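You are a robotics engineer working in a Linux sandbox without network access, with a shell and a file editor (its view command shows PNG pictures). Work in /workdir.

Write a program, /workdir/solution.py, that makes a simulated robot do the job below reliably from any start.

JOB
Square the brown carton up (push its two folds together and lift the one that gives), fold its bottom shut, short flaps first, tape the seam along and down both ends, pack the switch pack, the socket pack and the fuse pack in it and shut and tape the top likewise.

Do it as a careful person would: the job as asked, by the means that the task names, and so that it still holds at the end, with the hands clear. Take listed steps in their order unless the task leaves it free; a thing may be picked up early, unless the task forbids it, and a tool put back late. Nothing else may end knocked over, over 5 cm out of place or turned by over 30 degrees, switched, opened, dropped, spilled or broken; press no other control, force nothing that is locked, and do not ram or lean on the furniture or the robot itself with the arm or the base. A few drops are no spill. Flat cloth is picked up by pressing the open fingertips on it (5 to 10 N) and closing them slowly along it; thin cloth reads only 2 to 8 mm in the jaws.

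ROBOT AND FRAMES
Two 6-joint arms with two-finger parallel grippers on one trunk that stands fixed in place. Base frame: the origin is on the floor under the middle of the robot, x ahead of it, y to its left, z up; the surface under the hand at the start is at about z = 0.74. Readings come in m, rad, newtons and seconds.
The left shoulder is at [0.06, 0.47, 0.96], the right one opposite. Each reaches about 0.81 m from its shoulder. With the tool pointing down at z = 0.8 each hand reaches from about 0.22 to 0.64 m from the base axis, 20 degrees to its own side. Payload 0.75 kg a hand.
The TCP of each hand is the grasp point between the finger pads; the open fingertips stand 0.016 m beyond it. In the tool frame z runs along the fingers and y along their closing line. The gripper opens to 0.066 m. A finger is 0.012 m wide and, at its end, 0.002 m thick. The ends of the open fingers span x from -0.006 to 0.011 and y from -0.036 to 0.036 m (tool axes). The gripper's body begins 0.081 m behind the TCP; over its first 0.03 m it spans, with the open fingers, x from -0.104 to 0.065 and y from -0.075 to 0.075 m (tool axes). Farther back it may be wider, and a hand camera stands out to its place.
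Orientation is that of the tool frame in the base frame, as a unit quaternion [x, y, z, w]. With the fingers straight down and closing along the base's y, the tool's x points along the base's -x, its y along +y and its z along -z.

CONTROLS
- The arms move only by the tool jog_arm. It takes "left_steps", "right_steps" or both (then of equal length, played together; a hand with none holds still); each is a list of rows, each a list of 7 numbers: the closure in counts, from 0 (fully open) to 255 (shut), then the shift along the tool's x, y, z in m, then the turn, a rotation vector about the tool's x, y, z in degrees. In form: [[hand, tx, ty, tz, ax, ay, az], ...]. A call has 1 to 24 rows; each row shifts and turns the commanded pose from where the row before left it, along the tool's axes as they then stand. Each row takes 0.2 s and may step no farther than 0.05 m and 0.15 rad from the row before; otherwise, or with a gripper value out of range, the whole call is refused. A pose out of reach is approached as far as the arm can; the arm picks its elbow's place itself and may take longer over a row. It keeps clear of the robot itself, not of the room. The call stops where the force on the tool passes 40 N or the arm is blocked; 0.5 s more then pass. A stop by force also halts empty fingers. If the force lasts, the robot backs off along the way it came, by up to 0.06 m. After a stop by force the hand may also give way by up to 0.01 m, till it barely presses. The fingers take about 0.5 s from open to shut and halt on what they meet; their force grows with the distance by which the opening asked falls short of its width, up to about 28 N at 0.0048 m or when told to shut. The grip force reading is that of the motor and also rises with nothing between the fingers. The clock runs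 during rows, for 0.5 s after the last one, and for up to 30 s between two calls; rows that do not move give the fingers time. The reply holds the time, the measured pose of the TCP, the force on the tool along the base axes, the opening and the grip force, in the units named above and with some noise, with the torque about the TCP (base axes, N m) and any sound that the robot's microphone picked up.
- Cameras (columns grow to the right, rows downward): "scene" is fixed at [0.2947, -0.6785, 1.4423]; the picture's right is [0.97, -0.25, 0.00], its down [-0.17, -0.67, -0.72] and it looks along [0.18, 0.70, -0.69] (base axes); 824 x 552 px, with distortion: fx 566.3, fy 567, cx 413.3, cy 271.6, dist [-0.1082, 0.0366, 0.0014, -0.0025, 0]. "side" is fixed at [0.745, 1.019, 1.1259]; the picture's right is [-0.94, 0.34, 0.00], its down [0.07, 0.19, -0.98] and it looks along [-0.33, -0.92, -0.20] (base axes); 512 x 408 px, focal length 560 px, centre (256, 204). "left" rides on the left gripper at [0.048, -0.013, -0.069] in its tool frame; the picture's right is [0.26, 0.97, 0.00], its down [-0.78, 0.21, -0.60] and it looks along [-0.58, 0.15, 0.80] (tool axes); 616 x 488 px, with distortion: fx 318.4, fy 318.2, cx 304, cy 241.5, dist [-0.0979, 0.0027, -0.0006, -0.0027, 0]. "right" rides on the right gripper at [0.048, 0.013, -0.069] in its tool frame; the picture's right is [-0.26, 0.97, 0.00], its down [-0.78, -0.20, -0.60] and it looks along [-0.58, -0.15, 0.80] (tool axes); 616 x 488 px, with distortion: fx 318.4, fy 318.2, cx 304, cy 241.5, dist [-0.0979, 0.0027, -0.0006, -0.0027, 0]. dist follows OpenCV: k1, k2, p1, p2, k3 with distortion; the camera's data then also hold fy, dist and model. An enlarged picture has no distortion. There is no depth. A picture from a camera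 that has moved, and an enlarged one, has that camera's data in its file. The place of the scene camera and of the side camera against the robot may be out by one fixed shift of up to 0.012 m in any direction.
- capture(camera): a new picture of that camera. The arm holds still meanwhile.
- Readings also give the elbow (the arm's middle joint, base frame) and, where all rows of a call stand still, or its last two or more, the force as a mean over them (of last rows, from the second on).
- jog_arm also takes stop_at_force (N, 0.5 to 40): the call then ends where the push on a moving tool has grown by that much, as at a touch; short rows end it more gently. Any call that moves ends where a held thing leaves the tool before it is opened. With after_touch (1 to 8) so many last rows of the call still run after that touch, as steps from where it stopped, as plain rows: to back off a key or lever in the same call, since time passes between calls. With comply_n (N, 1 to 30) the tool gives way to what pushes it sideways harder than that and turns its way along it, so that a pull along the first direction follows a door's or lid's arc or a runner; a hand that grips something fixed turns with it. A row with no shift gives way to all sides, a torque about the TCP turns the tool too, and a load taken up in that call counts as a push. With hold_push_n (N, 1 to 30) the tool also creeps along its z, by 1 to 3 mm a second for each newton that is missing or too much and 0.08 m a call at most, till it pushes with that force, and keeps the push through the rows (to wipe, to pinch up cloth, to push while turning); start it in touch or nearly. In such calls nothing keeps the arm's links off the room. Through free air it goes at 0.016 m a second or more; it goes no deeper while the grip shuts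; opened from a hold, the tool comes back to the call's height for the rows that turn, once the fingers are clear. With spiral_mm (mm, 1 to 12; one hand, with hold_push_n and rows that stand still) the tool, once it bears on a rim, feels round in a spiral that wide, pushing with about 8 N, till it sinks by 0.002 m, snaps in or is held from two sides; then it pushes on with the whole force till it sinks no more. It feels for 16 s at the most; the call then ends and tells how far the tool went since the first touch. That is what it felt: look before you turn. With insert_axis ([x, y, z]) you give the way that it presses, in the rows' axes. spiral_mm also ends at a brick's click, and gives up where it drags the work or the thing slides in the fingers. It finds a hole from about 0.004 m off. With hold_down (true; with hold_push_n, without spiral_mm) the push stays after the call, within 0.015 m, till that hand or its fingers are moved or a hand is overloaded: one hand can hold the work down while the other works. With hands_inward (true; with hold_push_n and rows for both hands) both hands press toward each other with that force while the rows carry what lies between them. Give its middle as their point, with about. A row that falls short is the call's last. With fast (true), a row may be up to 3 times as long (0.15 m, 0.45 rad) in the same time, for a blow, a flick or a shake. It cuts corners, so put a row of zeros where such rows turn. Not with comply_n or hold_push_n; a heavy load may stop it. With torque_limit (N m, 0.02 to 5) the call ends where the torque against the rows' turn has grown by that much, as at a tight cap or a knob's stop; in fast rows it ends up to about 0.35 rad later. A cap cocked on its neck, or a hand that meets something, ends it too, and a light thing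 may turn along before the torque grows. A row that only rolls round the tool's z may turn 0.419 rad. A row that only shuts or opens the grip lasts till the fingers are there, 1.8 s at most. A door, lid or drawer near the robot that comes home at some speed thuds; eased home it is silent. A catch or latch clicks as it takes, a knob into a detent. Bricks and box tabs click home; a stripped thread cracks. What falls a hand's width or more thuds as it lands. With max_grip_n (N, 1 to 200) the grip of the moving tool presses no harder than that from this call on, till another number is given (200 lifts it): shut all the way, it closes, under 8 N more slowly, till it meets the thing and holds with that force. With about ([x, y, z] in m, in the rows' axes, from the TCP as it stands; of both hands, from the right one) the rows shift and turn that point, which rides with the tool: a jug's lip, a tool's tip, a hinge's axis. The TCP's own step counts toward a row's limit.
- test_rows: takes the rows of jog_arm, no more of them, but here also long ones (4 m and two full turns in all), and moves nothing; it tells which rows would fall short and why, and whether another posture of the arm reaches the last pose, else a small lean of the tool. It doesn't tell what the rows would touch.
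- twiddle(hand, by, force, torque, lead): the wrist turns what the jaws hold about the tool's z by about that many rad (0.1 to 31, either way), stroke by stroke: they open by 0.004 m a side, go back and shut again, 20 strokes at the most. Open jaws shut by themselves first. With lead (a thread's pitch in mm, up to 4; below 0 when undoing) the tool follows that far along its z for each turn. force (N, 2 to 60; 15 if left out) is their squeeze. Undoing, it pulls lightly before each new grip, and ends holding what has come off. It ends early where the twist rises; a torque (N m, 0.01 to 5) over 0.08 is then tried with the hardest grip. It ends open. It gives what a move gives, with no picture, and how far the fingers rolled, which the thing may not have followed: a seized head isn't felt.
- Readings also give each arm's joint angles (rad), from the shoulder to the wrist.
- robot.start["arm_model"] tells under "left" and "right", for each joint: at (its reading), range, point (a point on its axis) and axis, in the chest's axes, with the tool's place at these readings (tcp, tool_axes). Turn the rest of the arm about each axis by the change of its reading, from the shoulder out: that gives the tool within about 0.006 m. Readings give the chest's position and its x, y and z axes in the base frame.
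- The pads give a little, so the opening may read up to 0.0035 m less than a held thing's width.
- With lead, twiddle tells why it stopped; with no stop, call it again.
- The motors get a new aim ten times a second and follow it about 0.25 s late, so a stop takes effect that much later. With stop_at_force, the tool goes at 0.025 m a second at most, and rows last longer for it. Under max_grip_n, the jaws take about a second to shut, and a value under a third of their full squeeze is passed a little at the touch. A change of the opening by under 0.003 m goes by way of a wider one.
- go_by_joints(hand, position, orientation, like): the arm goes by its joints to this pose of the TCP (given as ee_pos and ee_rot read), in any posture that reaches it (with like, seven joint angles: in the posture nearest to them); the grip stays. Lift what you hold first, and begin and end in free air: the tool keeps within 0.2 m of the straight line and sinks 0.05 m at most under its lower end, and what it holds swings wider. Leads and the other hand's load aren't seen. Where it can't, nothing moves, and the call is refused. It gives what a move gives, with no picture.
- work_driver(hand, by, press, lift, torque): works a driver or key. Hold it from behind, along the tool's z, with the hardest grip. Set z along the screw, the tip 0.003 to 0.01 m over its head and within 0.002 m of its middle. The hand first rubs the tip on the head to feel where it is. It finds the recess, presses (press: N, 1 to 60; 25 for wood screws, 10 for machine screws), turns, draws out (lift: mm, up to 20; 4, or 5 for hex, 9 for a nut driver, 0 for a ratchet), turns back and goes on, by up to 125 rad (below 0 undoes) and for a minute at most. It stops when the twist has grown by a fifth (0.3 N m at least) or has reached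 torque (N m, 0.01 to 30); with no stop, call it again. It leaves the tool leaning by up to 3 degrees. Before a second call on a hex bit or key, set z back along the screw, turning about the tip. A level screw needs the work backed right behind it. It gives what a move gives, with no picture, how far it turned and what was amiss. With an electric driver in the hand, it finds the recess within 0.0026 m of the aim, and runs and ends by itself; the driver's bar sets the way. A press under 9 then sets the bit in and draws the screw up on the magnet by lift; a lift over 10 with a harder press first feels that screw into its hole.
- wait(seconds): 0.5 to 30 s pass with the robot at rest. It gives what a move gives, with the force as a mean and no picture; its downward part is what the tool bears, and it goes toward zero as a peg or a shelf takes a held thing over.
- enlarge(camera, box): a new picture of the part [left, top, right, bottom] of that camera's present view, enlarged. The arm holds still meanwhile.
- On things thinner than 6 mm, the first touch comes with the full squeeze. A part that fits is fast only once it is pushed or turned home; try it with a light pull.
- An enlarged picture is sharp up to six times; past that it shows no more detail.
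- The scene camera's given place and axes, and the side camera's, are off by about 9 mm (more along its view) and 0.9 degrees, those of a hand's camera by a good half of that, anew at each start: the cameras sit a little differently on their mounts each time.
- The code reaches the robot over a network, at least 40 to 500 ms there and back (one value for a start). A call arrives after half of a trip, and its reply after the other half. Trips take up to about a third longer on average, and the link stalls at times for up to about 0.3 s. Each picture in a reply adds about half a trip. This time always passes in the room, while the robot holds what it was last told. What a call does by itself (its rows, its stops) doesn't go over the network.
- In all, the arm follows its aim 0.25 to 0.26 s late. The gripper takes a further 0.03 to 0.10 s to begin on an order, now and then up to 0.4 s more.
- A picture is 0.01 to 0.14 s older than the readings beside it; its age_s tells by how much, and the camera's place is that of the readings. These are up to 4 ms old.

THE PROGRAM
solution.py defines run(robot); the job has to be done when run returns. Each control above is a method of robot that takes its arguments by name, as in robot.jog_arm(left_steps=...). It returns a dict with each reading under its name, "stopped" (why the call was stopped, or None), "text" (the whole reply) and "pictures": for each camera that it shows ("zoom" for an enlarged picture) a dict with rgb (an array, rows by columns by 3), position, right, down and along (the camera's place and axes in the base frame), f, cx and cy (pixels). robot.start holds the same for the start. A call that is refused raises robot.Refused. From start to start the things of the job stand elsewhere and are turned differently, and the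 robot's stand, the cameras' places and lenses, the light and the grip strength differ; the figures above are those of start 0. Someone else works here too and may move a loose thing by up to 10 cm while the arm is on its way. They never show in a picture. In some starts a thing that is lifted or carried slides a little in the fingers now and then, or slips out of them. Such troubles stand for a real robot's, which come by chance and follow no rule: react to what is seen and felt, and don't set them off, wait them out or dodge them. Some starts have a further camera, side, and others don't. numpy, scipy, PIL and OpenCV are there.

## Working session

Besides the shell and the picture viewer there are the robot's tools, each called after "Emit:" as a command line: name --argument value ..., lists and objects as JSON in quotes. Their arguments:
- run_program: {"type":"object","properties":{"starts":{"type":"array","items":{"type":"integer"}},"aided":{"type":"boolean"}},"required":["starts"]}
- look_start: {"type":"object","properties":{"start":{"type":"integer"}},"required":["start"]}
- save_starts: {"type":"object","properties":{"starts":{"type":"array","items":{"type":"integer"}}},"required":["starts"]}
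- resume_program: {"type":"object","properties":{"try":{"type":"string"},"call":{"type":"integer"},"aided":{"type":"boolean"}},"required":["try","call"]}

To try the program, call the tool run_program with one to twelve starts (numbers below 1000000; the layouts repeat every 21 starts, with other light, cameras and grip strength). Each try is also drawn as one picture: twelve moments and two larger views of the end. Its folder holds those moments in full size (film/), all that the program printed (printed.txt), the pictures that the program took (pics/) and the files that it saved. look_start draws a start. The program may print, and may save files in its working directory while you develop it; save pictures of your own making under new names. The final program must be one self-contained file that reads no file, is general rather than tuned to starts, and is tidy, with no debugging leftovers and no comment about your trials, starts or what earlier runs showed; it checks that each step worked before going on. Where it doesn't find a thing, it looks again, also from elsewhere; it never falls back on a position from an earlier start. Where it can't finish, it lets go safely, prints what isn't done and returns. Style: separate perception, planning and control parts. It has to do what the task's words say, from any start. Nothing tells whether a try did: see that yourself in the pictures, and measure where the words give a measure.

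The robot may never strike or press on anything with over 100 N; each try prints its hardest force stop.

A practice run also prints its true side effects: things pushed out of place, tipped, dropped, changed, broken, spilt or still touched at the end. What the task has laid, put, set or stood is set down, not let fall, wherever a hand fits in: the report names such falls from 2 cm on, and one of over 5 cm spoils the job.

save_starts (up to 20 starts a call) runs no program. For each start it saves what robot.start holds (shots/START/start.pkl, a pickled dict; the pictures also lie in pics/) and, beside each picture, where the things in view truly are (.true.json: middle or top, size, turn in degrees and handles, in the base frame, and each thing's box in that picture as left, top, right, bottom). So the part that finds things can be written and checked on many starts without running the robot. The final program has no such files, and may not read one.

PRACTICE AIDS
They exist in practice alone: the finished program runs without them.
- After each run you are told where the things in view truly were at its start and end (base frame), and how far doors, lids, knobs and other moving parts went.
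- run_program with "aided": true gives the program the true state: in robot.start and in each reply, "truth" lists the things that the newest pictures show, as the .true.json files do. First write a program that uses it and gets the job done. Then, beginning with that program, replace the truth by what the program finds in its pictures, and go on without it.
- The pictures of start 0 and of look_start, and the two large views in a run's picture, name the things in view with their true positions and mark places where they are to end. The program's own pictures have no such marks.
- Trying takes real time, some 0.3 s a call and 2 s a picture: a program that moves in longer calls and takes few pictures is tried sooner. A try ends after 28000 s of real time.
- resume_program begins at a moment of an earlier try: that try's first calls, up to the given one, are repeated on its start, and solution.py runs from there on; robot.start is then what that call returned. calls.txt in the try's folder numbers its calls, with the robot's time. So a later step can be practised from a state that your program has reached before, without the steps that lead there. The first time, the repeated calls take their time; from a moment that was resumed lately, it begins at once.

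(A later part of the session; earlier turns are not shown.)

Emit:
run_program --starts '[32,24,21,22,23,25]' --aided true

```text
start 32: the program ran to its end; ended at 614 s after 289 calls; force stops 0; side effects: none; picture: runs/074_start32/film.png
truly, at the start (base frame, m): brown carton middle [0.431, -0.031, 0.742], turned -110.0 degrees; switch pack middle [0.415, 0.175, 0.757], turned -99.0 degrees; brown carton inside top [0.389, -0.016, 0.818], turned -110.0 degrees; socket pack middle [0.676, 0.199, 0.759], turned 5.0 degrees; fuse pack middle [0.656, 0.091, 0.757], turned -177.0 degrees; brown carton back bottom flap middle [0.297, -0.142, 0.751], turned to 0.0 degrees (shut 90.0, open 0.0); brown carton front bottom flap middle [0.348, -0.001, 0.742], turned to 0.0 degrees (shut 90.0, open 0.0); brown carton left bottom flap middle [0.363, 0.031, 0.748], turned to 0.0 degrees (shut 90.0, open 0.0); brown carton back wall middle [0.381, -0.172, 0.751], turned to 178.0 degrees (shut 90.0, open 0.0); brown carton left wall middle [0.443, 0.002, 0.748], turned to 2.0 degrees (shut 90.0, open 0.0); brown carton right bottom flap middle [0.289, -0.177, 0.744], turned to -0.0 degrees (shut 90.0, open 0.0); brown carton right wall middle [0.369, -0.206, 0.744], turned to 2.0 degrees (shut 90.0, open 0.0); brown carton back top flap middle [0.464, -0.202, 0.751], turned to 0.0 degrees (shut 90.0, open 0.0); brown carton front top flap middle [0.515, -0.061, 0.742], turned to 0.0 degrees (shut 90.0, open 0.0); brown carton left top flap middle [0.523, -0.027, 0.748], turned to 0.0 degrees (shut 90.0, open 0.0); brown carton right top flap middle [0.449, -0.234, 0.744], turned to -0.0 degrees (shut 90.0, open 0.0)
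truly, at the end (base frame, m): brown carton middle [0.333, -0.137, 0.866], turned -33.0 degrees; switch pack middle [0.323, 0.221, 0.757], turned -100.0 degrees; brown carton inside top [0.374, -0.072, 0.911], turned -33.0 degrees; socket pack middle [0.675, 0.203, 0.759], turned 2.0 degrees; fuse pack middle [0.549, 0.167, 0.757], turned -178.0 degrees; brown carton right bottom flap middle [0.44, -0.112, 0.912], turned to 91.9 degrees (shut 90.0, open 0.0); brown carton front bottom flap middle [0.353, -0.104, 0.917], turned to 90.3 degrees (shut 90.0, open 0.0); brown carton right wall middle [0.471, -0.134, 0.866], turned to 87.4 degrees (shut 90.0, open 0.0)
truly, parts that move: brown carton back bottom flap turns from 90 (shut) to 0 (open) degrees: 0 at the start, -1.7 to 90.4 on the way, 90.4 at the end; brown carton front bottom flap turns from 90 (shut) to 0 (open) degrees: 0 at the start, -1.5 to 90.4 on the way, 90.3 at the end; brown carton left bottom flap turns from 90 (shut) to 0 (open) degrees: 0 at the start, 0 to 151.3 on the way, 91.8 at the end; brown carton back wall turns from 90 (shut) to 0 (open) degrees: 178 at the start, 45 to 178 on the way, 92.6 at the end; brown carton left wall turns from 90 (shut) to 0 (open) degrees: 2 at the start, 2 to 135 on the way, 87.4 at the end; brown carton right bottom flap turns from 90 (shut) to 0 (open) degrees: -0 at the start, -0 to 151.3 on the way, 91.9 at the end; brown carton right wall turns from 90 (shut) to 0 (open) degrees: 2 at the start, 2 to 135 on the way, 87.4 at the end; brown carton back top flap turns from 90 (shut) to 0 (open) degrees: 0 at the start, -0.9 to 3 on the way, 0.9 at the end
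== 0 look the table over @0 0s (406 -103 746) y-110 h-0 u-0 c2 (0 -0 0 0)
40 see survey n16 q[] 9s shift [ 0.006 -0.003  0.218] err (-0 -0 -1 0 2 -1 -1 4 0 -3) (-0 0 -1 7 -1)
== 1 square the carton up @41 60s (406 -103 746) y-110 h-0 u0 c2 (0 -0 0 0)
== 2 stand the carton bottom up @95 120s (361 -105 819) y-102 h-0 u-0 c92 (0 -0 0 0)
== 3 fold the bottom shut @110 136s (374 -84 866) y-36 h-90 u0 c86 (0 -0 0 0)
129 see carton n2 q[0.67] 1s err (-1 1) -0.4 c0 (-57 4 2 -1) BAD
147 see carton n2 q[0.69] 1s err (-0 3) -1.5 c1 (1 -67 1 3) BAD
185 see carton n2 q[0.66] 1s err (1 -1) -0.8 c-2 (-5 -5 0 18) BAD
== 4 tape the bottom @185 209s (378 -74 866) y-33 h-90 u0 c87 (92 92 52 52)
200 see carton n2 q[0.81] 0s err (-0 1) -0.2 c-2 (-5 -5 0 18) BAD
  SNAG the tape does not take |rr (126 -7 -11) (25 0 0) true(125 -3 -8) p76 axle(-2 -1)
221 see carton n2 q[0.84] 0s err (-1 1) -0.1 c-3 (-5 -5 -1 17) BAD
  SNAG the tape does not take |rr (126 -12 -8) (31 0 0) true(125 -9 -10) p74 axle(-1 -1)
241 see carton n2 q[0.8] 0s err (-2 1) 0.0 c-3 (-5 -5 -1 17) BAD
  SNAG the tape does not take |rr (126 6 -3) (32 0 0) true(110 8 13) p78 axle(-1 -2)
261 see carton n2 q[0.68] 0s err (-1 -0) -0.0 c-2 (-5 -5 -38 -20) BAD
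  SNAG the tape does not take |rr (126 -6 -9) (28 0 0) true(124 -4 -12) p77 axle(-1 -1)
TROUBLE Failure('the tape does not run over the whole seam') [('tape', 2411)]
end @287 (377 -74 866) y-33 h-90 u0 c87 (92 92 90 90)

start 24: the program ran to its end; ended at 114 s after 43 calls; force stops 0; side effects: none; picture: runs/074_start24/film.png
truly, at the start (base frame, m): brown carton middle [0.441, -0.016, 0.742], turned -81.0 degrees; switch pack middle [0.394, 0.199, 0.757], turned -23.0 degrees; brown carton inside top [0.397, -0.023, 0.818], turned -81.0 degrees; socket pack middle [0.609, 0.167, 0.759], turned -26.0 degrees; fuse pack middle [0.633, -0.07, 0.757], turned 108.0 degrees; brown carton back bottom flap middle [0.376, -0.178, 0.751], turned to 0.0 degrees (shut 90.0, open 0.0); brown carton front bottom flap middle [0.353, -0.03, 0.742], turned to 0.0 degrees (shut 90.0, open 0.0); brown carton left bottom flap middle [0.352, 0.006, 0.748], turned to 0.0 degrees (shut 90.0, open 0.0); brown carton right bottom flap middle [0.386, -0.212, 0.744], turned to -0.0 degrees (shut 90.0, open 0.0); brown carton back wall middle [0.464, -0.164, 0.751], turned to 178.0 degrees (shut 90.0, open 0.0); brown carton left wall middle [0.436, 0.019, 0.748], turned to 2.0 degrees (shut 90.0, open 0.0); brown carton left top flap middle [0.52, 0.032, 0.748], turned to 0.0 degrees (shut 90.0, open 0.0); brown carton back top flap middle [0.552, -0.151, 0.751], turned to 0.0 degrees (shut 90.0, open 0.0); brown carton front top flap middle [0.529, -0.002, 0.742], turned to 0.0 degrees (shut 90.0, open 0.0); red tape gun middle [0.43, -0.377, 0.769], turned -2.0 degrees
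truly, at the end (base frame, m): brown carton middle [0.441, -0.016, 0.742], turned -81.0 degrees; switch pack middle [0.394, 0.199, 0.757], turned -23.0 degrees; brown carton inside top [0.397, -0.023, 0.818], turned -81.0 degrees; socket pack middle [0.609, 0.167, 0.759], turned -26.0 degrees; fuse pack middle [0.633, -0.07, 0.757], turned 108.0 degrees
truly, parts that move: brown carton back bottom flap turns from 90 (shut) to 0 (open) degrees: 0 at the start, 0 to 0 on the way, 0 at the end; brown carton front bottom flap turns from 90 (shut) to 0 (open) degrees: 0 at the start, 0 to 0 on the way, 0 at the end; brown carton left bottom flap turns from 90 (shut) to 0 (open) degrees: 0 at the start, 0 to 0 on the way, 0 at the end; brown carton right bottom flap turns from 90 (shut) to 0 (open) degrees: -0 at the start, -0 to -0 on the way, -0 at the end; brown carton back wall turns from 90 (shut) to 0 (open) degrees: 178 at the start, 178 to 178 on the way, 178 at the end; brown carton left wall turns from 90 (shut) to 0 (open) degrees: 2 at the start, 2 to 2 on the way, 2 at the end; brown carton left top flap turns from 90 (shut) to 0 (open) degrees: 0 at the start, 0 to 0 on the way, 0 at the end; brown carton back top flap turns from 90 (shut) to 0 (open) degrees: 0 at the start, 0 to 0 on the way, 0 at the end
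== 0 look the table over @0 0s ?
TROUBLE KeyError('brown carton right top flap') [('survey', 2659), ('inner', 696), ('least_squares', 926), ('__init__', 605), ('_update_fun', 698), ('__call__', 415), ('__call__', 263), ('err', 2658), ('true', 2618), ('true_carton', 2589), ('<lambda>', 2586), ('<genexpr>', 2586)]
end @41 ?

start 21: the program ran to its end; ended at 1335 s after 512 calls; force stops 0; side effects: none; picture: runs/074_start21/film.png
truly, at the start (base frame, m): brown carton middle [0.276, -0.046, 0.742], turned -81.0 degrees; switch pack middle [0.319, 0.161, 0.757], turned 91.0 degrees; brown carton inside top [0.232, -0.053, 0.818], turned -81.0 degrees; socket pack middle [0.468, 0.131, 0.759], turned -50.0 degrees; fuse pack middle [0.557, -0.043, 0.757], turned 97.0 degrees; brown carton back wall middle [0.3, -0.194, 0.751], turned to 178.0 degrees (shut 90.0, open 0.0); brown carton back top flap middle [0.387, -0.18, 0.751], turned to 0.0 degrees (shut 90.0, open 0.0); brown carton right wall middle [0.305, -0.229, 0.744], turned to 2.0 degrees (shut 90.0, open 0.0); brown carton right top flap middle [0.389, -0.215, 0.744], turned to -0.0 degrees (shut 90.0, open 0.0); brown carton left top flap middle [0.354, 0.002, 0.748], turned to 0.0 degrees (shut 90.0, open 0.0); brown carton back bottom flap middle [0.212, -0.208, 0.751], turned to 0.0 degrees (shut 90.0, open 0.0); brown carton front top flap middle [0.364, -0.032, 0.742], turned to 0.0 degrees (shut 90.0, open 0.0); brown carton right bottom flap middle [0.221, -0.242, 0.744], turned to -0.0 degrees (shut 90.0, open 0.0); brown carton left wall middle [0.27, -0.011, 0.748], turned to 2.0 degrees (shut 90.0, open 0.0); brown carton front bottom flap middle [0.188, -0.06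, 0.742], turned to 0.0 degrees (shut 90.0, open 0.0); brown carton left bottom flap middle [0.186, -0.025, 0.748], turned to 0.0 degrees (shut 90.0, open 0.0)
truly, at the end (base frame, m): brown carton middle [0.433, -0.01, 0.792], turned -43.0 degrees; switch pack middle [0.422, -0.1, 0.764], turned 136.0 degrees; brown carton inside top [0.381, -0.066, 0.748], turned -43.0 degrees; socket pack middle [0.421, -0.099, 0.8], turned -43.0 degrees; fuse pack middle [0.343, -0.029, 0.764], turned 139.0 degrees
truly, parts that move: brown carton back wall turns from 90 (shut) to 0 (open) degrees: 178 at the start, 45 to 178 on the way, 92.5 at the end; brown carton back top flap turns from 90 (shut) to 0 (open) degrees: 0 at the start, -33.7 to 90.3 on the way, 90.1 at the end; brown carton right wall turns from 90 (shut) to 0 (open) degrees: 2 at the start, 2 to 92.5 on the way, 87.5 at the end; brown carton right top flap turns from 90 (shut) to 0 (open) degrees: -0 at the start, -103.3 to 104.4 on the way, 89.9 at the end; brown carton left top flap turns from 90 (shut) to 0 (open) degrees: 0 at the start, -102.8 to 95.5 on the way, 89.9 at the end; brown carton back bottom flap turns from 90 (shut) to 0 (open) degrees: 0 at the start, -1.5 to 90.4 on the way, 90 at the end; brown carton front top flap turns from 90 (shut) to 0 (open) degrees: 0 at the start, -31.6 to 90.3 on the way, 90.2 at the end; brown carton right bottom flap turns from 90 (shut) to 0 (open) degrees: -0 at the start, -0 to 150.6 on the way, 89.7 at the end
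== 0 look the table over @0 0s (287 -120 746) y-81 h-0 u-0 c2 (0 -0 0 0)
40 see survey n16 q[] 9s shift [-0.001 -0.    -0.536] err (-0 -1 0 -1 0 1 -0 1 0 -1) (-0 -0 0 0 -0)
== 1 square the carton up @41 67s (288 -120 747) y-81 h-0 u0 c2 (0 -0 0 0)
== 2 stand the carton bottom up @94 130s (343 -132 819) y-92 h-0 u0 c92 (-0 -0 0 0)
== 3 fold the bottom shut @109 149s (382 -85 866) y-36 h-90 u0 c87 (-0 -0 0 0)
== 4 tape the bottom @146 195s (389 -77 866) y-34 h-90 u0 c87 (91 91 52 52)
  strip |rrr|r|rrrr|rrrrrr|r||||r|||r|||||s (-19 0 -1) lateral -9 2
== 5 stand the carton on its bottom @224 306s (387 -74 866) y-34 h-90 u0 c87 (90 91 90 90)
== 6 open the top flaps wide @241 335s (383 -68 792) y-44 h90 u0 c92 (-0 0 1 0)
== 7 pack the switch pack @277 380s (379 -64 792) y-47 h90 u-0 c92 (-60 -60 -17 -16)
== 8 pack the socket pack @298 416s (379 -64 792) y-47 h90 u-0 c92 (-60 -60 -17 -16)
== 9 pack the fuse pack @328 463s (379 -64 792) y-47 h90 u-0 c92 (-60 -60 -17 -16)
== 10 fold the top shut @352 496s (375 -63 792) y-48 h90 u-0 c92 (-60 -60 -17 -16)
382 ['tuck:2298', 'fold_top'] STOP stopped in row 2 (right hand): the held thing left the tool; the commanded pose is now the measured one
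== 11 tape the top @424 589s (370 -69 792) y-51 h90 u-0 c92 (89 89 52 53)
  strip |rrr||rrr|rrrrrr|r|r||r|||r||sr|s (-10 0 9) lateral -5 11
end @510 (383 -67 792) y-43 h90 u-0 c92 (90 90 90 90)

start 22: the program ran to its end; ended at 194 s after 80 calls; force stops 0; side effects: pk switches on the floor; pk fuses on the floor; pk switches was dropped, not set down; switch pack was let fall 68 cm into its place; picture: runs/074_start22/film.png
truly, at the start (base frame, m): brown carton middle [0.306, -0.127, 0.742], turned -64.0 degrees; switch pack middle [0.352, 0.118, 0.757], turned 29.0 degrees; brown carton inside top [0.266, -0.147, 0.818], turned -64.0 degrees; socket pack middle [0.492, 0.094, 0.759], turned 74.0 degrees; fuse pack middle [0.589, 0.018, 0.757], turned -109.0 degrees; brown carton back wall middle [0.371, -0.263, 0.751], turned to 178.0 degrees (shut 90.0, open 0.0); brown carton back top flap middle [0.451, -0.224, 0.751], turned to 0.0 degrees (shut 90.0, open 0.0); brown carton right wall middle [0.386, -0.295, 0.744], turned to 2.0 degrees (shut 90.0, open 0.0); brown carton right top flap middle [0.463, -0.258, 0.744], turned to -0.0 degrees (shut 90.0, open 0.0); brown carton back bottom flap middle [0.291, -0.301, 0.751], turned to 0.0 degrees (shut 90.0, open 0.0); brown carton front top flap middle [0.387, -0.089, 0.742], turned to 0.0 degrees (shut 90.0, open 0.0); brown carton left wall middle [0.291, -0.096, 0.748], turned to 2.0 degrees (shut 90.0, open 0.0); brown carton left top flap middle [0.368, -0.059, 0.748], turned to 0.0 degrees (shut 90.0, open 0.0); brown carton right bottom flap middle [0.309, -0.331, 0.744], turned to -0.0 degrees (shut 90.0, open 0.0); brown carton front bottom flap middle [0.226, -0.166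, 0.742], turned to 0.0 degrees (shut 90.0, open 0.0); brown carton left bottom flap middle [0.215, -0.132, 0.748], turned to 0.0 degrees (shut 90.0, open 0.0)
truly, at the end (base frame, m): brown carton middle [0.306, -0.127, 0.742], turned -64.0 degrees; switch pack middle [0.222, 0.199, 0.028], turned 3.0 degrees; brown carton inside top [0.266, -0.147, 0.818], turned -64.0 degrees; socket pack middle [0.491, 0.158, 0.759], turned 74.0 degrees; fuse pack middle [0.466, 0.073, 0.025], turned 70.0 degrees
truly, parts that move: brown carton back wall turns from 90 (shut) to 0 (open) degrees: 178 at the start, 178 to 178 on the way, 178 at the end; brown carton back top flap turns from 90 (shut) to 0 (open) degrees: 0 at the start, 0 to 0 on the way, 0 at the end; brown carton right wall turns from 90 (shut) to 0 (open) degrees: 2 at the start, 2 to 2 on the way, 2 at the end; brown carton right top flap turns from 90 (shut) to 0 (open) degrees: -0 at the start, -0 to -0 on the way, -0 at the end; brown carton back bottom flap turns from 90 (shut) to 0 (open) degrees: 0 at the start, 0 to 0 on the way, 0 at the end; brown carton front top flap turns from 90 (shut) to 0 (open) degrees: 0 at the start, 0 to 0 on the way, 0 at the end; brown carton left wall turns from 90 (shut) to 0 (open) degrees: 2 at the start, 2 to 2 on the way, 2 at the end; brown carton left top flap turns from 90 (shut) to 0 (open) degrees: 0 at the start, 0 to 0 on the way, 0 at the end
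== 0 look the table over @0 0s (339 -196 746) y-64 h-0 u0 c2 (0 -0 0 0)
40 see survey n16 q[] 9s shift [-0.001  0.001  0.062] err (1 -0 0 1 -0 0 -0 0 -0 -1) (-0 -1 -0 -1 0)
== 1 square the carton up @41 58s (339 -196 746) y-64 h-0 u0 c2 (0 -0 0 0)
54 see lying n2 q[0.0, 0.67] 1s err (48 -498) 89.2 BAD
78 see lying n5 q[0.0, 0.0, 0.0, 0.0, 0.0] 3s FAILED
TROUBLE Failure('not seen') [('square', 2130), ('make_room', 2113), ('clear', 2103), ('<genexpr>', 2103), ('slide_pack', 2092), ('find_pack', 1944), ('find_lying', 2665), ('judge', 2643)]
end @78 (339 -196 746) y-64 h-0 u0 c2 (0 -0 0 0)

start 23: the program ran to its end; ended at 206 s after 82 calls; force stops 0; side effects: none; picture: runs/074_start23/film.png
truly, at the start (base frame, m): brown carton middle [0.447, -0.16, 0.742], turned -66.0 degrees; switch pack middle [0.461, 0.164, 0.757], turned -152.0 degrees; brown carton inside top [0.406, -0.178, 0.818], turned -66.0 degrees; socket pack middle [0.637, 0.156, 0.759], turned -32.0 degrees; fuse pack middle [0.525, 0.036, 0.757], turned 87.0 degrees; brown carton left bottom flap middle [0.355, -0.162, 0.748], turned to 0.0 degrees (shut 90.0, open 0.0); brown carton front bottom flap middle [0.366, -0.196, 0.742], turned to 0.0 degrees (shut 90.0, open 0.0); brown carton left wall middle [0.433, -0.128, 0.748], turned to 2.0 degrees (shut 90.0, open 0.0); brown carton back bottom flap middle [0.427, -0.333, 0.751], turned to 0.0 degrees (shut 90.0, open 0.0); brown carton back wall middle [0.508, -0.297, 0.751], turned to 178.0 degrees (shut 90.0, open 0.0); brown carton right bottom flap middle [0.445, -0.363, 0.744], turned to -0.0 degrees (shut 90.0, open 0.0); brown carton left top flap middle [0.51, -0.093, 0.748], turned to 0.0 degrees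 (shut 90.0, open 0.0); brown carton front top flap middle [0.528, -0.124, 0.742], turned to 0.0 degrees (shut 90.0, open 0.0); brown carton right wall middle [0.522, -0.329, 0.744], turned to 2.0 degrees (shut 90.0, open 0.0); brown carton back top flap middle [0.589, -0.261, 0.751], turned to 0.0 degrees (shut 90.0, open 0.0); brown carton right top flap middle [0.6, -0.294, 0.744], turned to -0.0 degrees (shut 90.0, open 0.0)
truly, at the end (base frame, m): switch pack middle [0.461, 0.164, 0.757], turned -152.0 degrees; brown carton inside top [0.383, -0.165, 0.818], turned -75.0 degrees; socket pack middle [0.637, 0.156, 0.759], turned -32.0 degrees; fuse pack middle [0.525, 0.041, 0.757], turned 83.0 degrees
truly, parts that move: brown carton left bottom flap turns from 90 (shut) to 0 (open) degrees: 0 at the start, 0 to 0 on the way, 0 at the end; brown carton front bottom flap turns from 90 (shut) to 0 (open) degrees: 0 at the start, 0 to 0.1 on the way, 0.1 at the end; brown carton left wall turns from 90 (shut) to 0 (open) degrees: 2 at the start, 2 to 2 on the way, 2 at the end; brown carton back bottom flap turns from 90 (shut) to 0 (open) degrees: 0 at the start, 0 to 0 on the way, 0 at the end; brown carton back wall turns from 90 (shut) to 0 (open) degrees: 178 at the start, 178 to 178 on the way, 178 at the end; brown carton right bottom flap turns from 90 (shut) to 0 (open) degrees: -0 at the start, -0 to -0 on the way, -0 at the end; brown carton left top flap turns from 90 (shut) to 0 (open) degrees: 0 at the start, 0 to 0 on the way, 0 at the end; brown carton front top flap turns from 90 (shut) to 0 (open) degrees: 0 at the start, 0 to 0.2 on the way, 0.2 at the end
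== 0 look the table over @0 0s (477 -229 746) y-66 h-0 u0 c2 (0 -0 0 0)
40 see survey n16 q[] 10s shift [ 0.007 -0.001 -0.045] err (-1 -1 1 1 0 0 0 -0 -0 0) (-1 -0 0 -1 -0)
== 1 square the carton up @41 61s (478 -228 746) y-66 h-0 u0 c2 (0 -0 0 0)
TROUBLE Failure('the hands cannot both reach their places') [('square', 2133), ('push_folds', 2144), ('both', 2027), ('pair', 716)]
end @80 (445 -226 746) y-76 h-0 u0 c2 (0 -0 0 0)

start 25: the program ran to its end; ended at 174 s after 82 calls; force stops 0; side effects: none; picture: runs/074_start25/film.png
truly, at the start (base frame, m): brown carton middle [0.404, -0.041, 0.742], turned -73.0 degrees; switch pack middle [0.311, 0.188, 0.757], turned -50.0 degrees; brown carton inside top [0.361, -0.054, 0.818], turned -73.0 degrees; socket pack middle [0.485, 0.178, 0.759], turned 89.0 degrees; fuse pack middle [0.597, 0.167, 0.757], turned 28.0 degrees; brown carton back bottom flap middle [0.363, -0.21, 0.751], turned to 0.0 degrees (shut 90.0, open 0.0); brown carton front bottom flap middle [0.319, -0.067, 0.742], turned to 0.0 degrees (shut 90.0, open 0.0); brown carton left bottom flap middle [0.312, -0.032, 0.748], turned to 0.0 degrees (shut 90.0, open 0.0); brown carton back wall middle [0.447, -0.184, 0.751], turned to 178.0 degrees (shut 90.0, open 0.0); brown carton left wall middle [0.394, -0.008, 0.748], turned to 2.0 degrees (shut 90.0, open 0.0); brown carton right bottom flap middle [0.376, -0.243, 0.744], turned to -0.0 degrees (shut 90.0, open 0.0); brown carton right wall middle [0.458, -0.218, 0.744], turned to 2.0 degrees (shut 90.0, open 0.0); brown carton left top flap middle [0.475, 0.017, 0.748], turned to 0.0 degrees (shut 90.0, open 0.0); brown carton back top flap middle [0.532, -0.159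, 0.751], turned to 0.0 degrees (shut 90.0, open 0.0); brown carton front top flap middle [0.489, -0.015, 0.742], turned to 0.0 degrees (shut 90.0, open 0.0); brown carton right top flap middle [0.539, -0.193, 0.744], turned to -0.0 degrees (shut 90.0, open 0.0)
truly, at the end (base frame, m): switch pack middle [0.311, 0.188, 0.757], turned -50.0 degrees; brown carton inside top [0.333, -0.032, 0.818], turned -84.0 degrees; socket pack middle [0.485, 0.178, 0.759], turned 89.0 degrees; fuse pack middle [0.597, 0.167, 0.757], turned 28.0 degrees
truly, parts that move: brown carton back bottom flap turns from 90 (shut) to 0 (open) degrees: 0 at the start, 0 to 0 on the way, 0 at the end; brown carton front bottom flap turns from 90 (shut) to 0 (open) degrees: 0 at the start, 0 to 0.1 on the way, 0.1 at the end; brown carton left bottom flap turns from 90 (shut) to 0 (open) degrees: 0 at the start, 0 to 0 on the way, 0 at the end; brown carton back wall turns from 90 (shut) to 0 (open) degrees: 178 at the start, 178 to 178 on the way, 178 at the end; brown carton left wall turns from 90 (shut) to 0 (open) degrees: 2 at the start, 2 to 2 on the way, 2 at the end; brown carton right bottom flap turns from 90 (shut) to 0 (open) degrees: -0 at the start, -0 to -0 on the way, -0 at the end; brown carton right wall turns from 90 (shut) to 0 (open) degrees: 2 at the start, 2 to 2 on the way, 2 at the end; brown carton left top flap turns from 90 (shut) to 0 (open) degrees: 0 at the start, 0 to 0 on the way, 0 at the end
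== 0 look the table over @0 0s (426 -113 746) y-73 h-0 u-0 c2 (0 -0 0 0)
40 see survey n16 q[] 9s shift [0.    0.001 0.285] err (-0 -1 0 0 1 0 0 1 -1 -0) (-0 0 -0 1 -0)
== 1 square the carton up @41 61s (426 -113 746) y-73 h-0 u0 c2 (0 -0 0 0)
TROUBLE Failure('the hands cannot both reach their places') [('square', 2133), ('push_folds', 2144), ('both', 2027), ('pair', 716)]
end @80 (384 -102 746) y-84 h-0 u0 c2 (0 -0 0 0)
```

```bash
cd /workdir && wc -l src/*.py dev/aid.py && ls runs | tail -12 && cat runs/074_start22/log.txt | cut -c1-220 | head -120
```

```text
   308 src/p1_geometry.py
   193 src/p2_things.py
   136 src/p3_control.py
   268 src/p4_planning.py
   474 src/p5_moves.py
   178 src/p6_views.py
   177 src/p7_fitting.py
   236 src/p8_eyes.py
   557 src/p9_job.py
   187 dev/aid.py
  2714 total
071_start16
072_start16
073_start11
073_start18
073_start3
073_start9
074_start21
074_start22
074_start23
074_start24
074_start25
074_start32
== 0 look the table over @0 0s (339 -196 746) y-64 h-0 u0 c2 (0 -0 0 0)
1 t2 jog_ survey:1791<record R9(466 -367 1194) F(6 3 5) w66 | (338 -195 746) y-64 h-0 u0 c2 (0 -0 0 0)
   TEXT time: 2.4 / left_ee_pos: [0.2768, 0.0854, 1.0658] / left_ee_rot: [0.001, 1.0, 0.012, -0.006] / left_contact_force: [-1.4, 3.3, -2.4] / left_ft_torque: [-0.06, 0.01, 0.0] / left_grip_width: 0.0658 / left_finger_fo
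2 t5 jog_ survey:1794<record L9(337 40 961) F(6 -9 0) w66 | (339 -196 746) y-64 h-0 u0 c2 (0 -0 0 0)
3 t0 capt take:1775<take
4 t10 jog_ survey:1794<record L21(417 146 958) F(2 -3 2) w66 | (338 -195 746) y-64 h-0 u0 c2 (0 -0 0 0)
5 t0 capt take:1775<take
6 t15 jog_ survey:1794<record L22(406 158 978) F(-9 7 -4) w66 | (338 -195 746) y-64 h-0 u0 c2 (0 -0 0 0)
7 t0 capt take:1775<take
8 t17 jog_ survey:1794<record L7(395 59 1072) F(13 -10 6) w66 | (338 -195 746) y-64 h-0 u0 c2 (0 -0 0 0)
9 t0 capt take:1775<take
10 t20 jog_ survey:1794<record L11(450 293 1055) F(11 -2 4) w66 | (338 -195 746) y-64 h-0 u0 c2 (0 -0 0 0)
11 t0 capt take:1775<take
12 t24 jog_ survey:1794<record L15(412 379 1007) F(7 2 -1) w66 | (338 -195 746) y-64 h-0 u0 c2 (0 -0 0 0)
13 t0 capt take:1775<take
14 t30 jog_ survey:1794<record L24(614 527 1088) F(0 -0 -3) w66 | (338 -195 746) y-64 h-0 u0 c2 (0 -0 0 0)
15 t35 jog_ survey:1794<record L24(347 319 979) F(1 -0 4) w66 | (338 -195 746) y-64 h-0 u0 c2 (0 -0 0 0)
16 t36 jog_ survey:1794<record L1(347 319 979) F(2 0 4) w66 | (338 -195 746) y-64 h-0 u0 c2 (0 -0 0 0)
17 t0 capt take:1775<take
18 t42 jog_ survey:1794<record L24(544 315 1380) F(-9 7 -2) w66 | (338 -195 746) y-64 h-0 u0 c2 (0 -0 0 0)
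19 t47 jog_ survey:1794<record L23(472 66 1031) F(-10 12 -4) w66 | (338 -195 746) y-64 h-0 u0 c2 (0 -0 0 0)
20 t0 capt take:1775<take
21 t52 jog_ survey:1791<record L24(452 469 1464) F(5 -3 5) w66 | (338 -195 746) y-64 h-0 u0 c2 (0 -0 0 0)
22 t53 jog_ survey:1791<record L1(439 468 1469) F(6 -3 4) w66 | (338 -195 746) y-64 h-0 u0 c2 (0 -0 0 0)
23 t56 jog_ survey:1794<record R12(358 -140 1004) F(-6 -7 -4) w66 | (339 -196 746) y-64 h-0 u0 c2 (0 -0 0 0)
24 t0 capt take:1775<take
25 t59 jog_ survey:1794<record R10(344 -190 970) F(0 -1 2) w66 | (339 -196 746) y-64 h-0 u0 c2 (0 -0 0 0)
26 t0 capt take:1775<take
27 t63 jog_ survey:1794<record R14(357 -224 949) F(4 8 -2) w66 | (339 -196 746) y-64 h-0 u0 c2 (0 -0 0 0)
28 t0 capt take:1775<take
29 t66 jog_ survey:1794<record R14(329 -115 1105) F(-3 -11 -6) w66 | (339 -196 746) y-64 h-0 u0 c2 (0 -0 0 0)
30 t0 capt take:1775<take
31 t69 jog_ survey:1794<record R10(422 -147 1003) F(-1 -0 1) w66 | (339 -196 746) y-64 h-0 u0 c2 (0 -0 0 0)
32 t0 capt take:1775<take
33 t72 jog_ survey:1794<record R10(479 -382 1087) F(10 5 4) w66 | (339 -196 746) y-64 h-0 u0 c2 (0 -0 0 0)
34 t0 capt take:1775<take
35 t77 jog_ survey:1794<record R20(436 -369 1056) F(10 -0 3) w66 | (339 -196 746) y-64 h-0 u0 c2 (0 -0 0 0)
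36 t0 capt take:1775<take
37 t82 jog_ survey:1794<record R24(630 -598 1277) F(8 2 2) w66 | (339 -196 746) y-64 h-0 u0 c2 (0 -0 0 0)
38 t88 jog_ survey:1794<record R24(477 -362 1219) F(9 -1 4) w66 | (339 -196 746) y-64 h-0 u0 c2 (0 -0 0 0)
39 t90 jog_ survey:1794<record R9(436 -377 1046) F(2 -0 4) w66 | (339 -196 746) y-64 h-0 u0 c2 (0 -0 0 0)
40 t0 capt take:1775<take
41 t0 capt survey:2655
40 see survey n16 q[] 9s shift [-0.001  0.001  0.062] err (1 -0 0 1 -0 0 -0 0 -0 -1) (-0 -1 -0 -1 0)
== 1 square the carton up @41 58s (339 -196 746) y-64 h-0 u0 c2 (0 -0 0 0)
42 t104 jog_ begin_alone:2049<slide L24(659 168 1206) F(-10 4 -4) w66 | (339 -196 746) y-64 h-0 u0 c2 (0 -0 0 0)
43 t105 jog_ shift:856<begin_alone L2(659 168 1213) F(-3 1 -4) w66 | (339 -196 746) y-64 h-0 u0 c2 (0 -0 0 0)
44 t110 jog_ begin_alone:2049<slide L21(588 13 859) F(-12 12 -0) w66 | (339 -196 746) y-64 h-0 u0 c2 (0 -0 0 0)
45 t111 go_b begin_alone:2049<slide L0(588 16 840) F(-14 11 1) w66 | (339 -196 746) y-64 h-0 u0 c2 (0 -0 0 0)
46 t112 jog_ slide:2057<slide_pack L4(588 17 785) F(1 -3 3) w66 | (339 -196 746) y-64 h-0 u0 c2 (0 -0 0 0)
47 t114 jog_ slide:2058<slide_pack L4(588 18 776) F(-10 8 17) w66 | (339 -196 746) y-64 h-0 u0 c2 (0 -0 0 0)
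48 t119 jog_ slide:2060<slide_pack L24(572 195 776) F(7 -8 6) w66 | (339 -196 746) y-64 h-0 u0 c2 (0 -0 0 0)
49 t120 jog_ slide:2060<slide_pack L1(571 196 776) F(6 -8 6) w66 | (339 -196 746) y-64 h-0 u0 c2 (0 -0 0 0)
50 t122 jog_ slide:2061<slide_pack L8(575 201 836) F(-1 1 -6) w66 | (339 -196 746) y-64 h-0 u0 c2 (0 -0 0 0) heard: thud
51 t125 jog_ look:1860<find_lying L11(507 204 891) F(8 -4 -1) w66 | (339 -196 746) y-64 h-0 u0 c2 (0 -0 0 0)
52 t0 capt take:1775<take
53 t131 jog_ look:1860<find_lying L22(617 382 954) F(-12 -3 -1) w66 | (339 -196 746) y-64 h-0 u0 c2 (0 -0 0 0)
54 t0 capt take:1775<take
54 see lying n2 q[0.0, 0.67] 1s err (48 -498) 89.2 BAD
55 t137 jog_ begin_alone:2049<slide L22(491 93 840) F(-9 7 0) w66 | (339 -196 746) y-64 h-0 u0 c2 (0 -0 0 0)
56 t139 jog_ slide:2057<slide_pack L4(491 95 785) F(-1 1 4) w66 | (339 -196 746) y-64 h-0 u0 c2 (0 -0 0 0)
57 t140 jog_ slide:2058<slide_pack L4(490 95 776) F(-9 8 14) w66 | (339 -196 746) y-64 h-0 u0 c2 (0 -0 0 0)
58 t143 jog_ slide:2060<slide_pack L10(491 153 776) F(8 -10 7) w66 | (339 -196 746) y-64 h-0 u0 c2 (0 -0 0 0)
59 t145 jog_ slide:2061<slide_pack L8(492 159 835) F(0 0 -5) w66 | (339 -196 746) y-64 h-0 u0 c2 (0 -0 0 0)
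60 t147 jog_ look:1860<find_lying L5(437 130 896) F(11 -9 -0) w66 | (339 -196 746) y-64 h-0 u0 c2 (0 -0 0 0)
61 t0 capt take:1775<take
62 t151 jog_ look:1860<find_lying L14(527 317 981) F(-5 -1 2) w66 | (339 -196 746) y-64 h-0 u0 c2 (0 -0 0 0)
63 t0 capt take:1775<take
63 see lying n2 q[0.78, 0.78] 1s err (-0 -1) -0.7 
64 t157 jog_ begin_alone:2049<slide L18(350 119 831) F(7 -8 -2) w66 | (339 -196 746) y-64 h-0 u0 c2 (0 -0 0 0)
65 t158 jog_ slide:2057<slide_pack L4(351 119 780) F(2 -1 3) w66 | (339 -196 746) y-64 h-0 u0 c2 (0 -0 0 0)
66 t159 jog_ slide:2058<slide_pack L4(350 120 772) F(-4 3 15) w66 | (339 -196 746) y-64 h-0 u0 c2 (0 -0 0 0)
67 t163 jog_ slide:2060<slide_pack L16(318 235 766) F(3 -2 -1) w66 | (339 -196 746) y-64 h-0 u0 c2 (0 -0 0 0)
68 t166 jog_ slide:2061<slide_pack L8(322 224 832) F(-0 1 -6) w66 | (339 -196 746) y-64 h-0 u0 c2 (0 -0 0 0) heard: thud
69 t167 jog_ look:1860<find_lying L5(268 245 897) F(6 -5 -1) w66 | (339 -196 746) y-64 h-0 u0 c2 (0 -0 0 0)
70 t0 capt take:1775<take
71 t173 jog_ look:1860<find_lying L23(426 198 1006) F(-11 5 -4) w66 | (339 -196 746) y-64 h-0 u0 c2 (0 -0 0 0)
72 t0 capt take:1775<take
73 t177 jog_ look:1860<find_lying L12(283 109 848) F(2 -2 2) w66 | (339 -196 746) y-64 h-0 u0 c2 (0 -0 0 0)
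74 t0 capt take:1775<take
75 t183 jog_ look:1860<find_lying L23(427 414 919) F(6 2 -3) w66 | (339 -196 746) y-64 h-0 u0 c2 (0 -0 0 0)
76 t0 capt take:1775<take
77 t187 jog_ look:1860<find_lying L14(391 184 885) F(-9 7 -1) w66 | (339 -196 746) y-64 h-0 u0 c2 (0 -0 0 0)
78 t0 capt take:1775<take
78 see lying n5 q[0.0, 0.0, 0.0, 0.0, 0.0] 3s FAILED
TROUBLE Failure('not seen') [('square', 2130), ('make_room', 2113), ('clear', 2103), ('<genexpr>', 2103), ('slide_pack', 2092), ('find_pack', 1944), ('find_lying', 2665), ('judge', 2643)]
end @78 (339 -196 746) y-64 h-0 u0 c2 (0 -0 0 0)
79 t190 jog_ withdraw:2512 L11(466 336 1187) F(5 -3 5) w66 | (339 -196 746) y-64 h-0 u0 c2 (0 -0 0 0)
80 t194 jog_ withdraw:2512 R14(398 -297 1474) F(-0 -2 -4) w66 | (339 -196 746) y-64 h-0 u0 c2 (0 -0 0 0)
```

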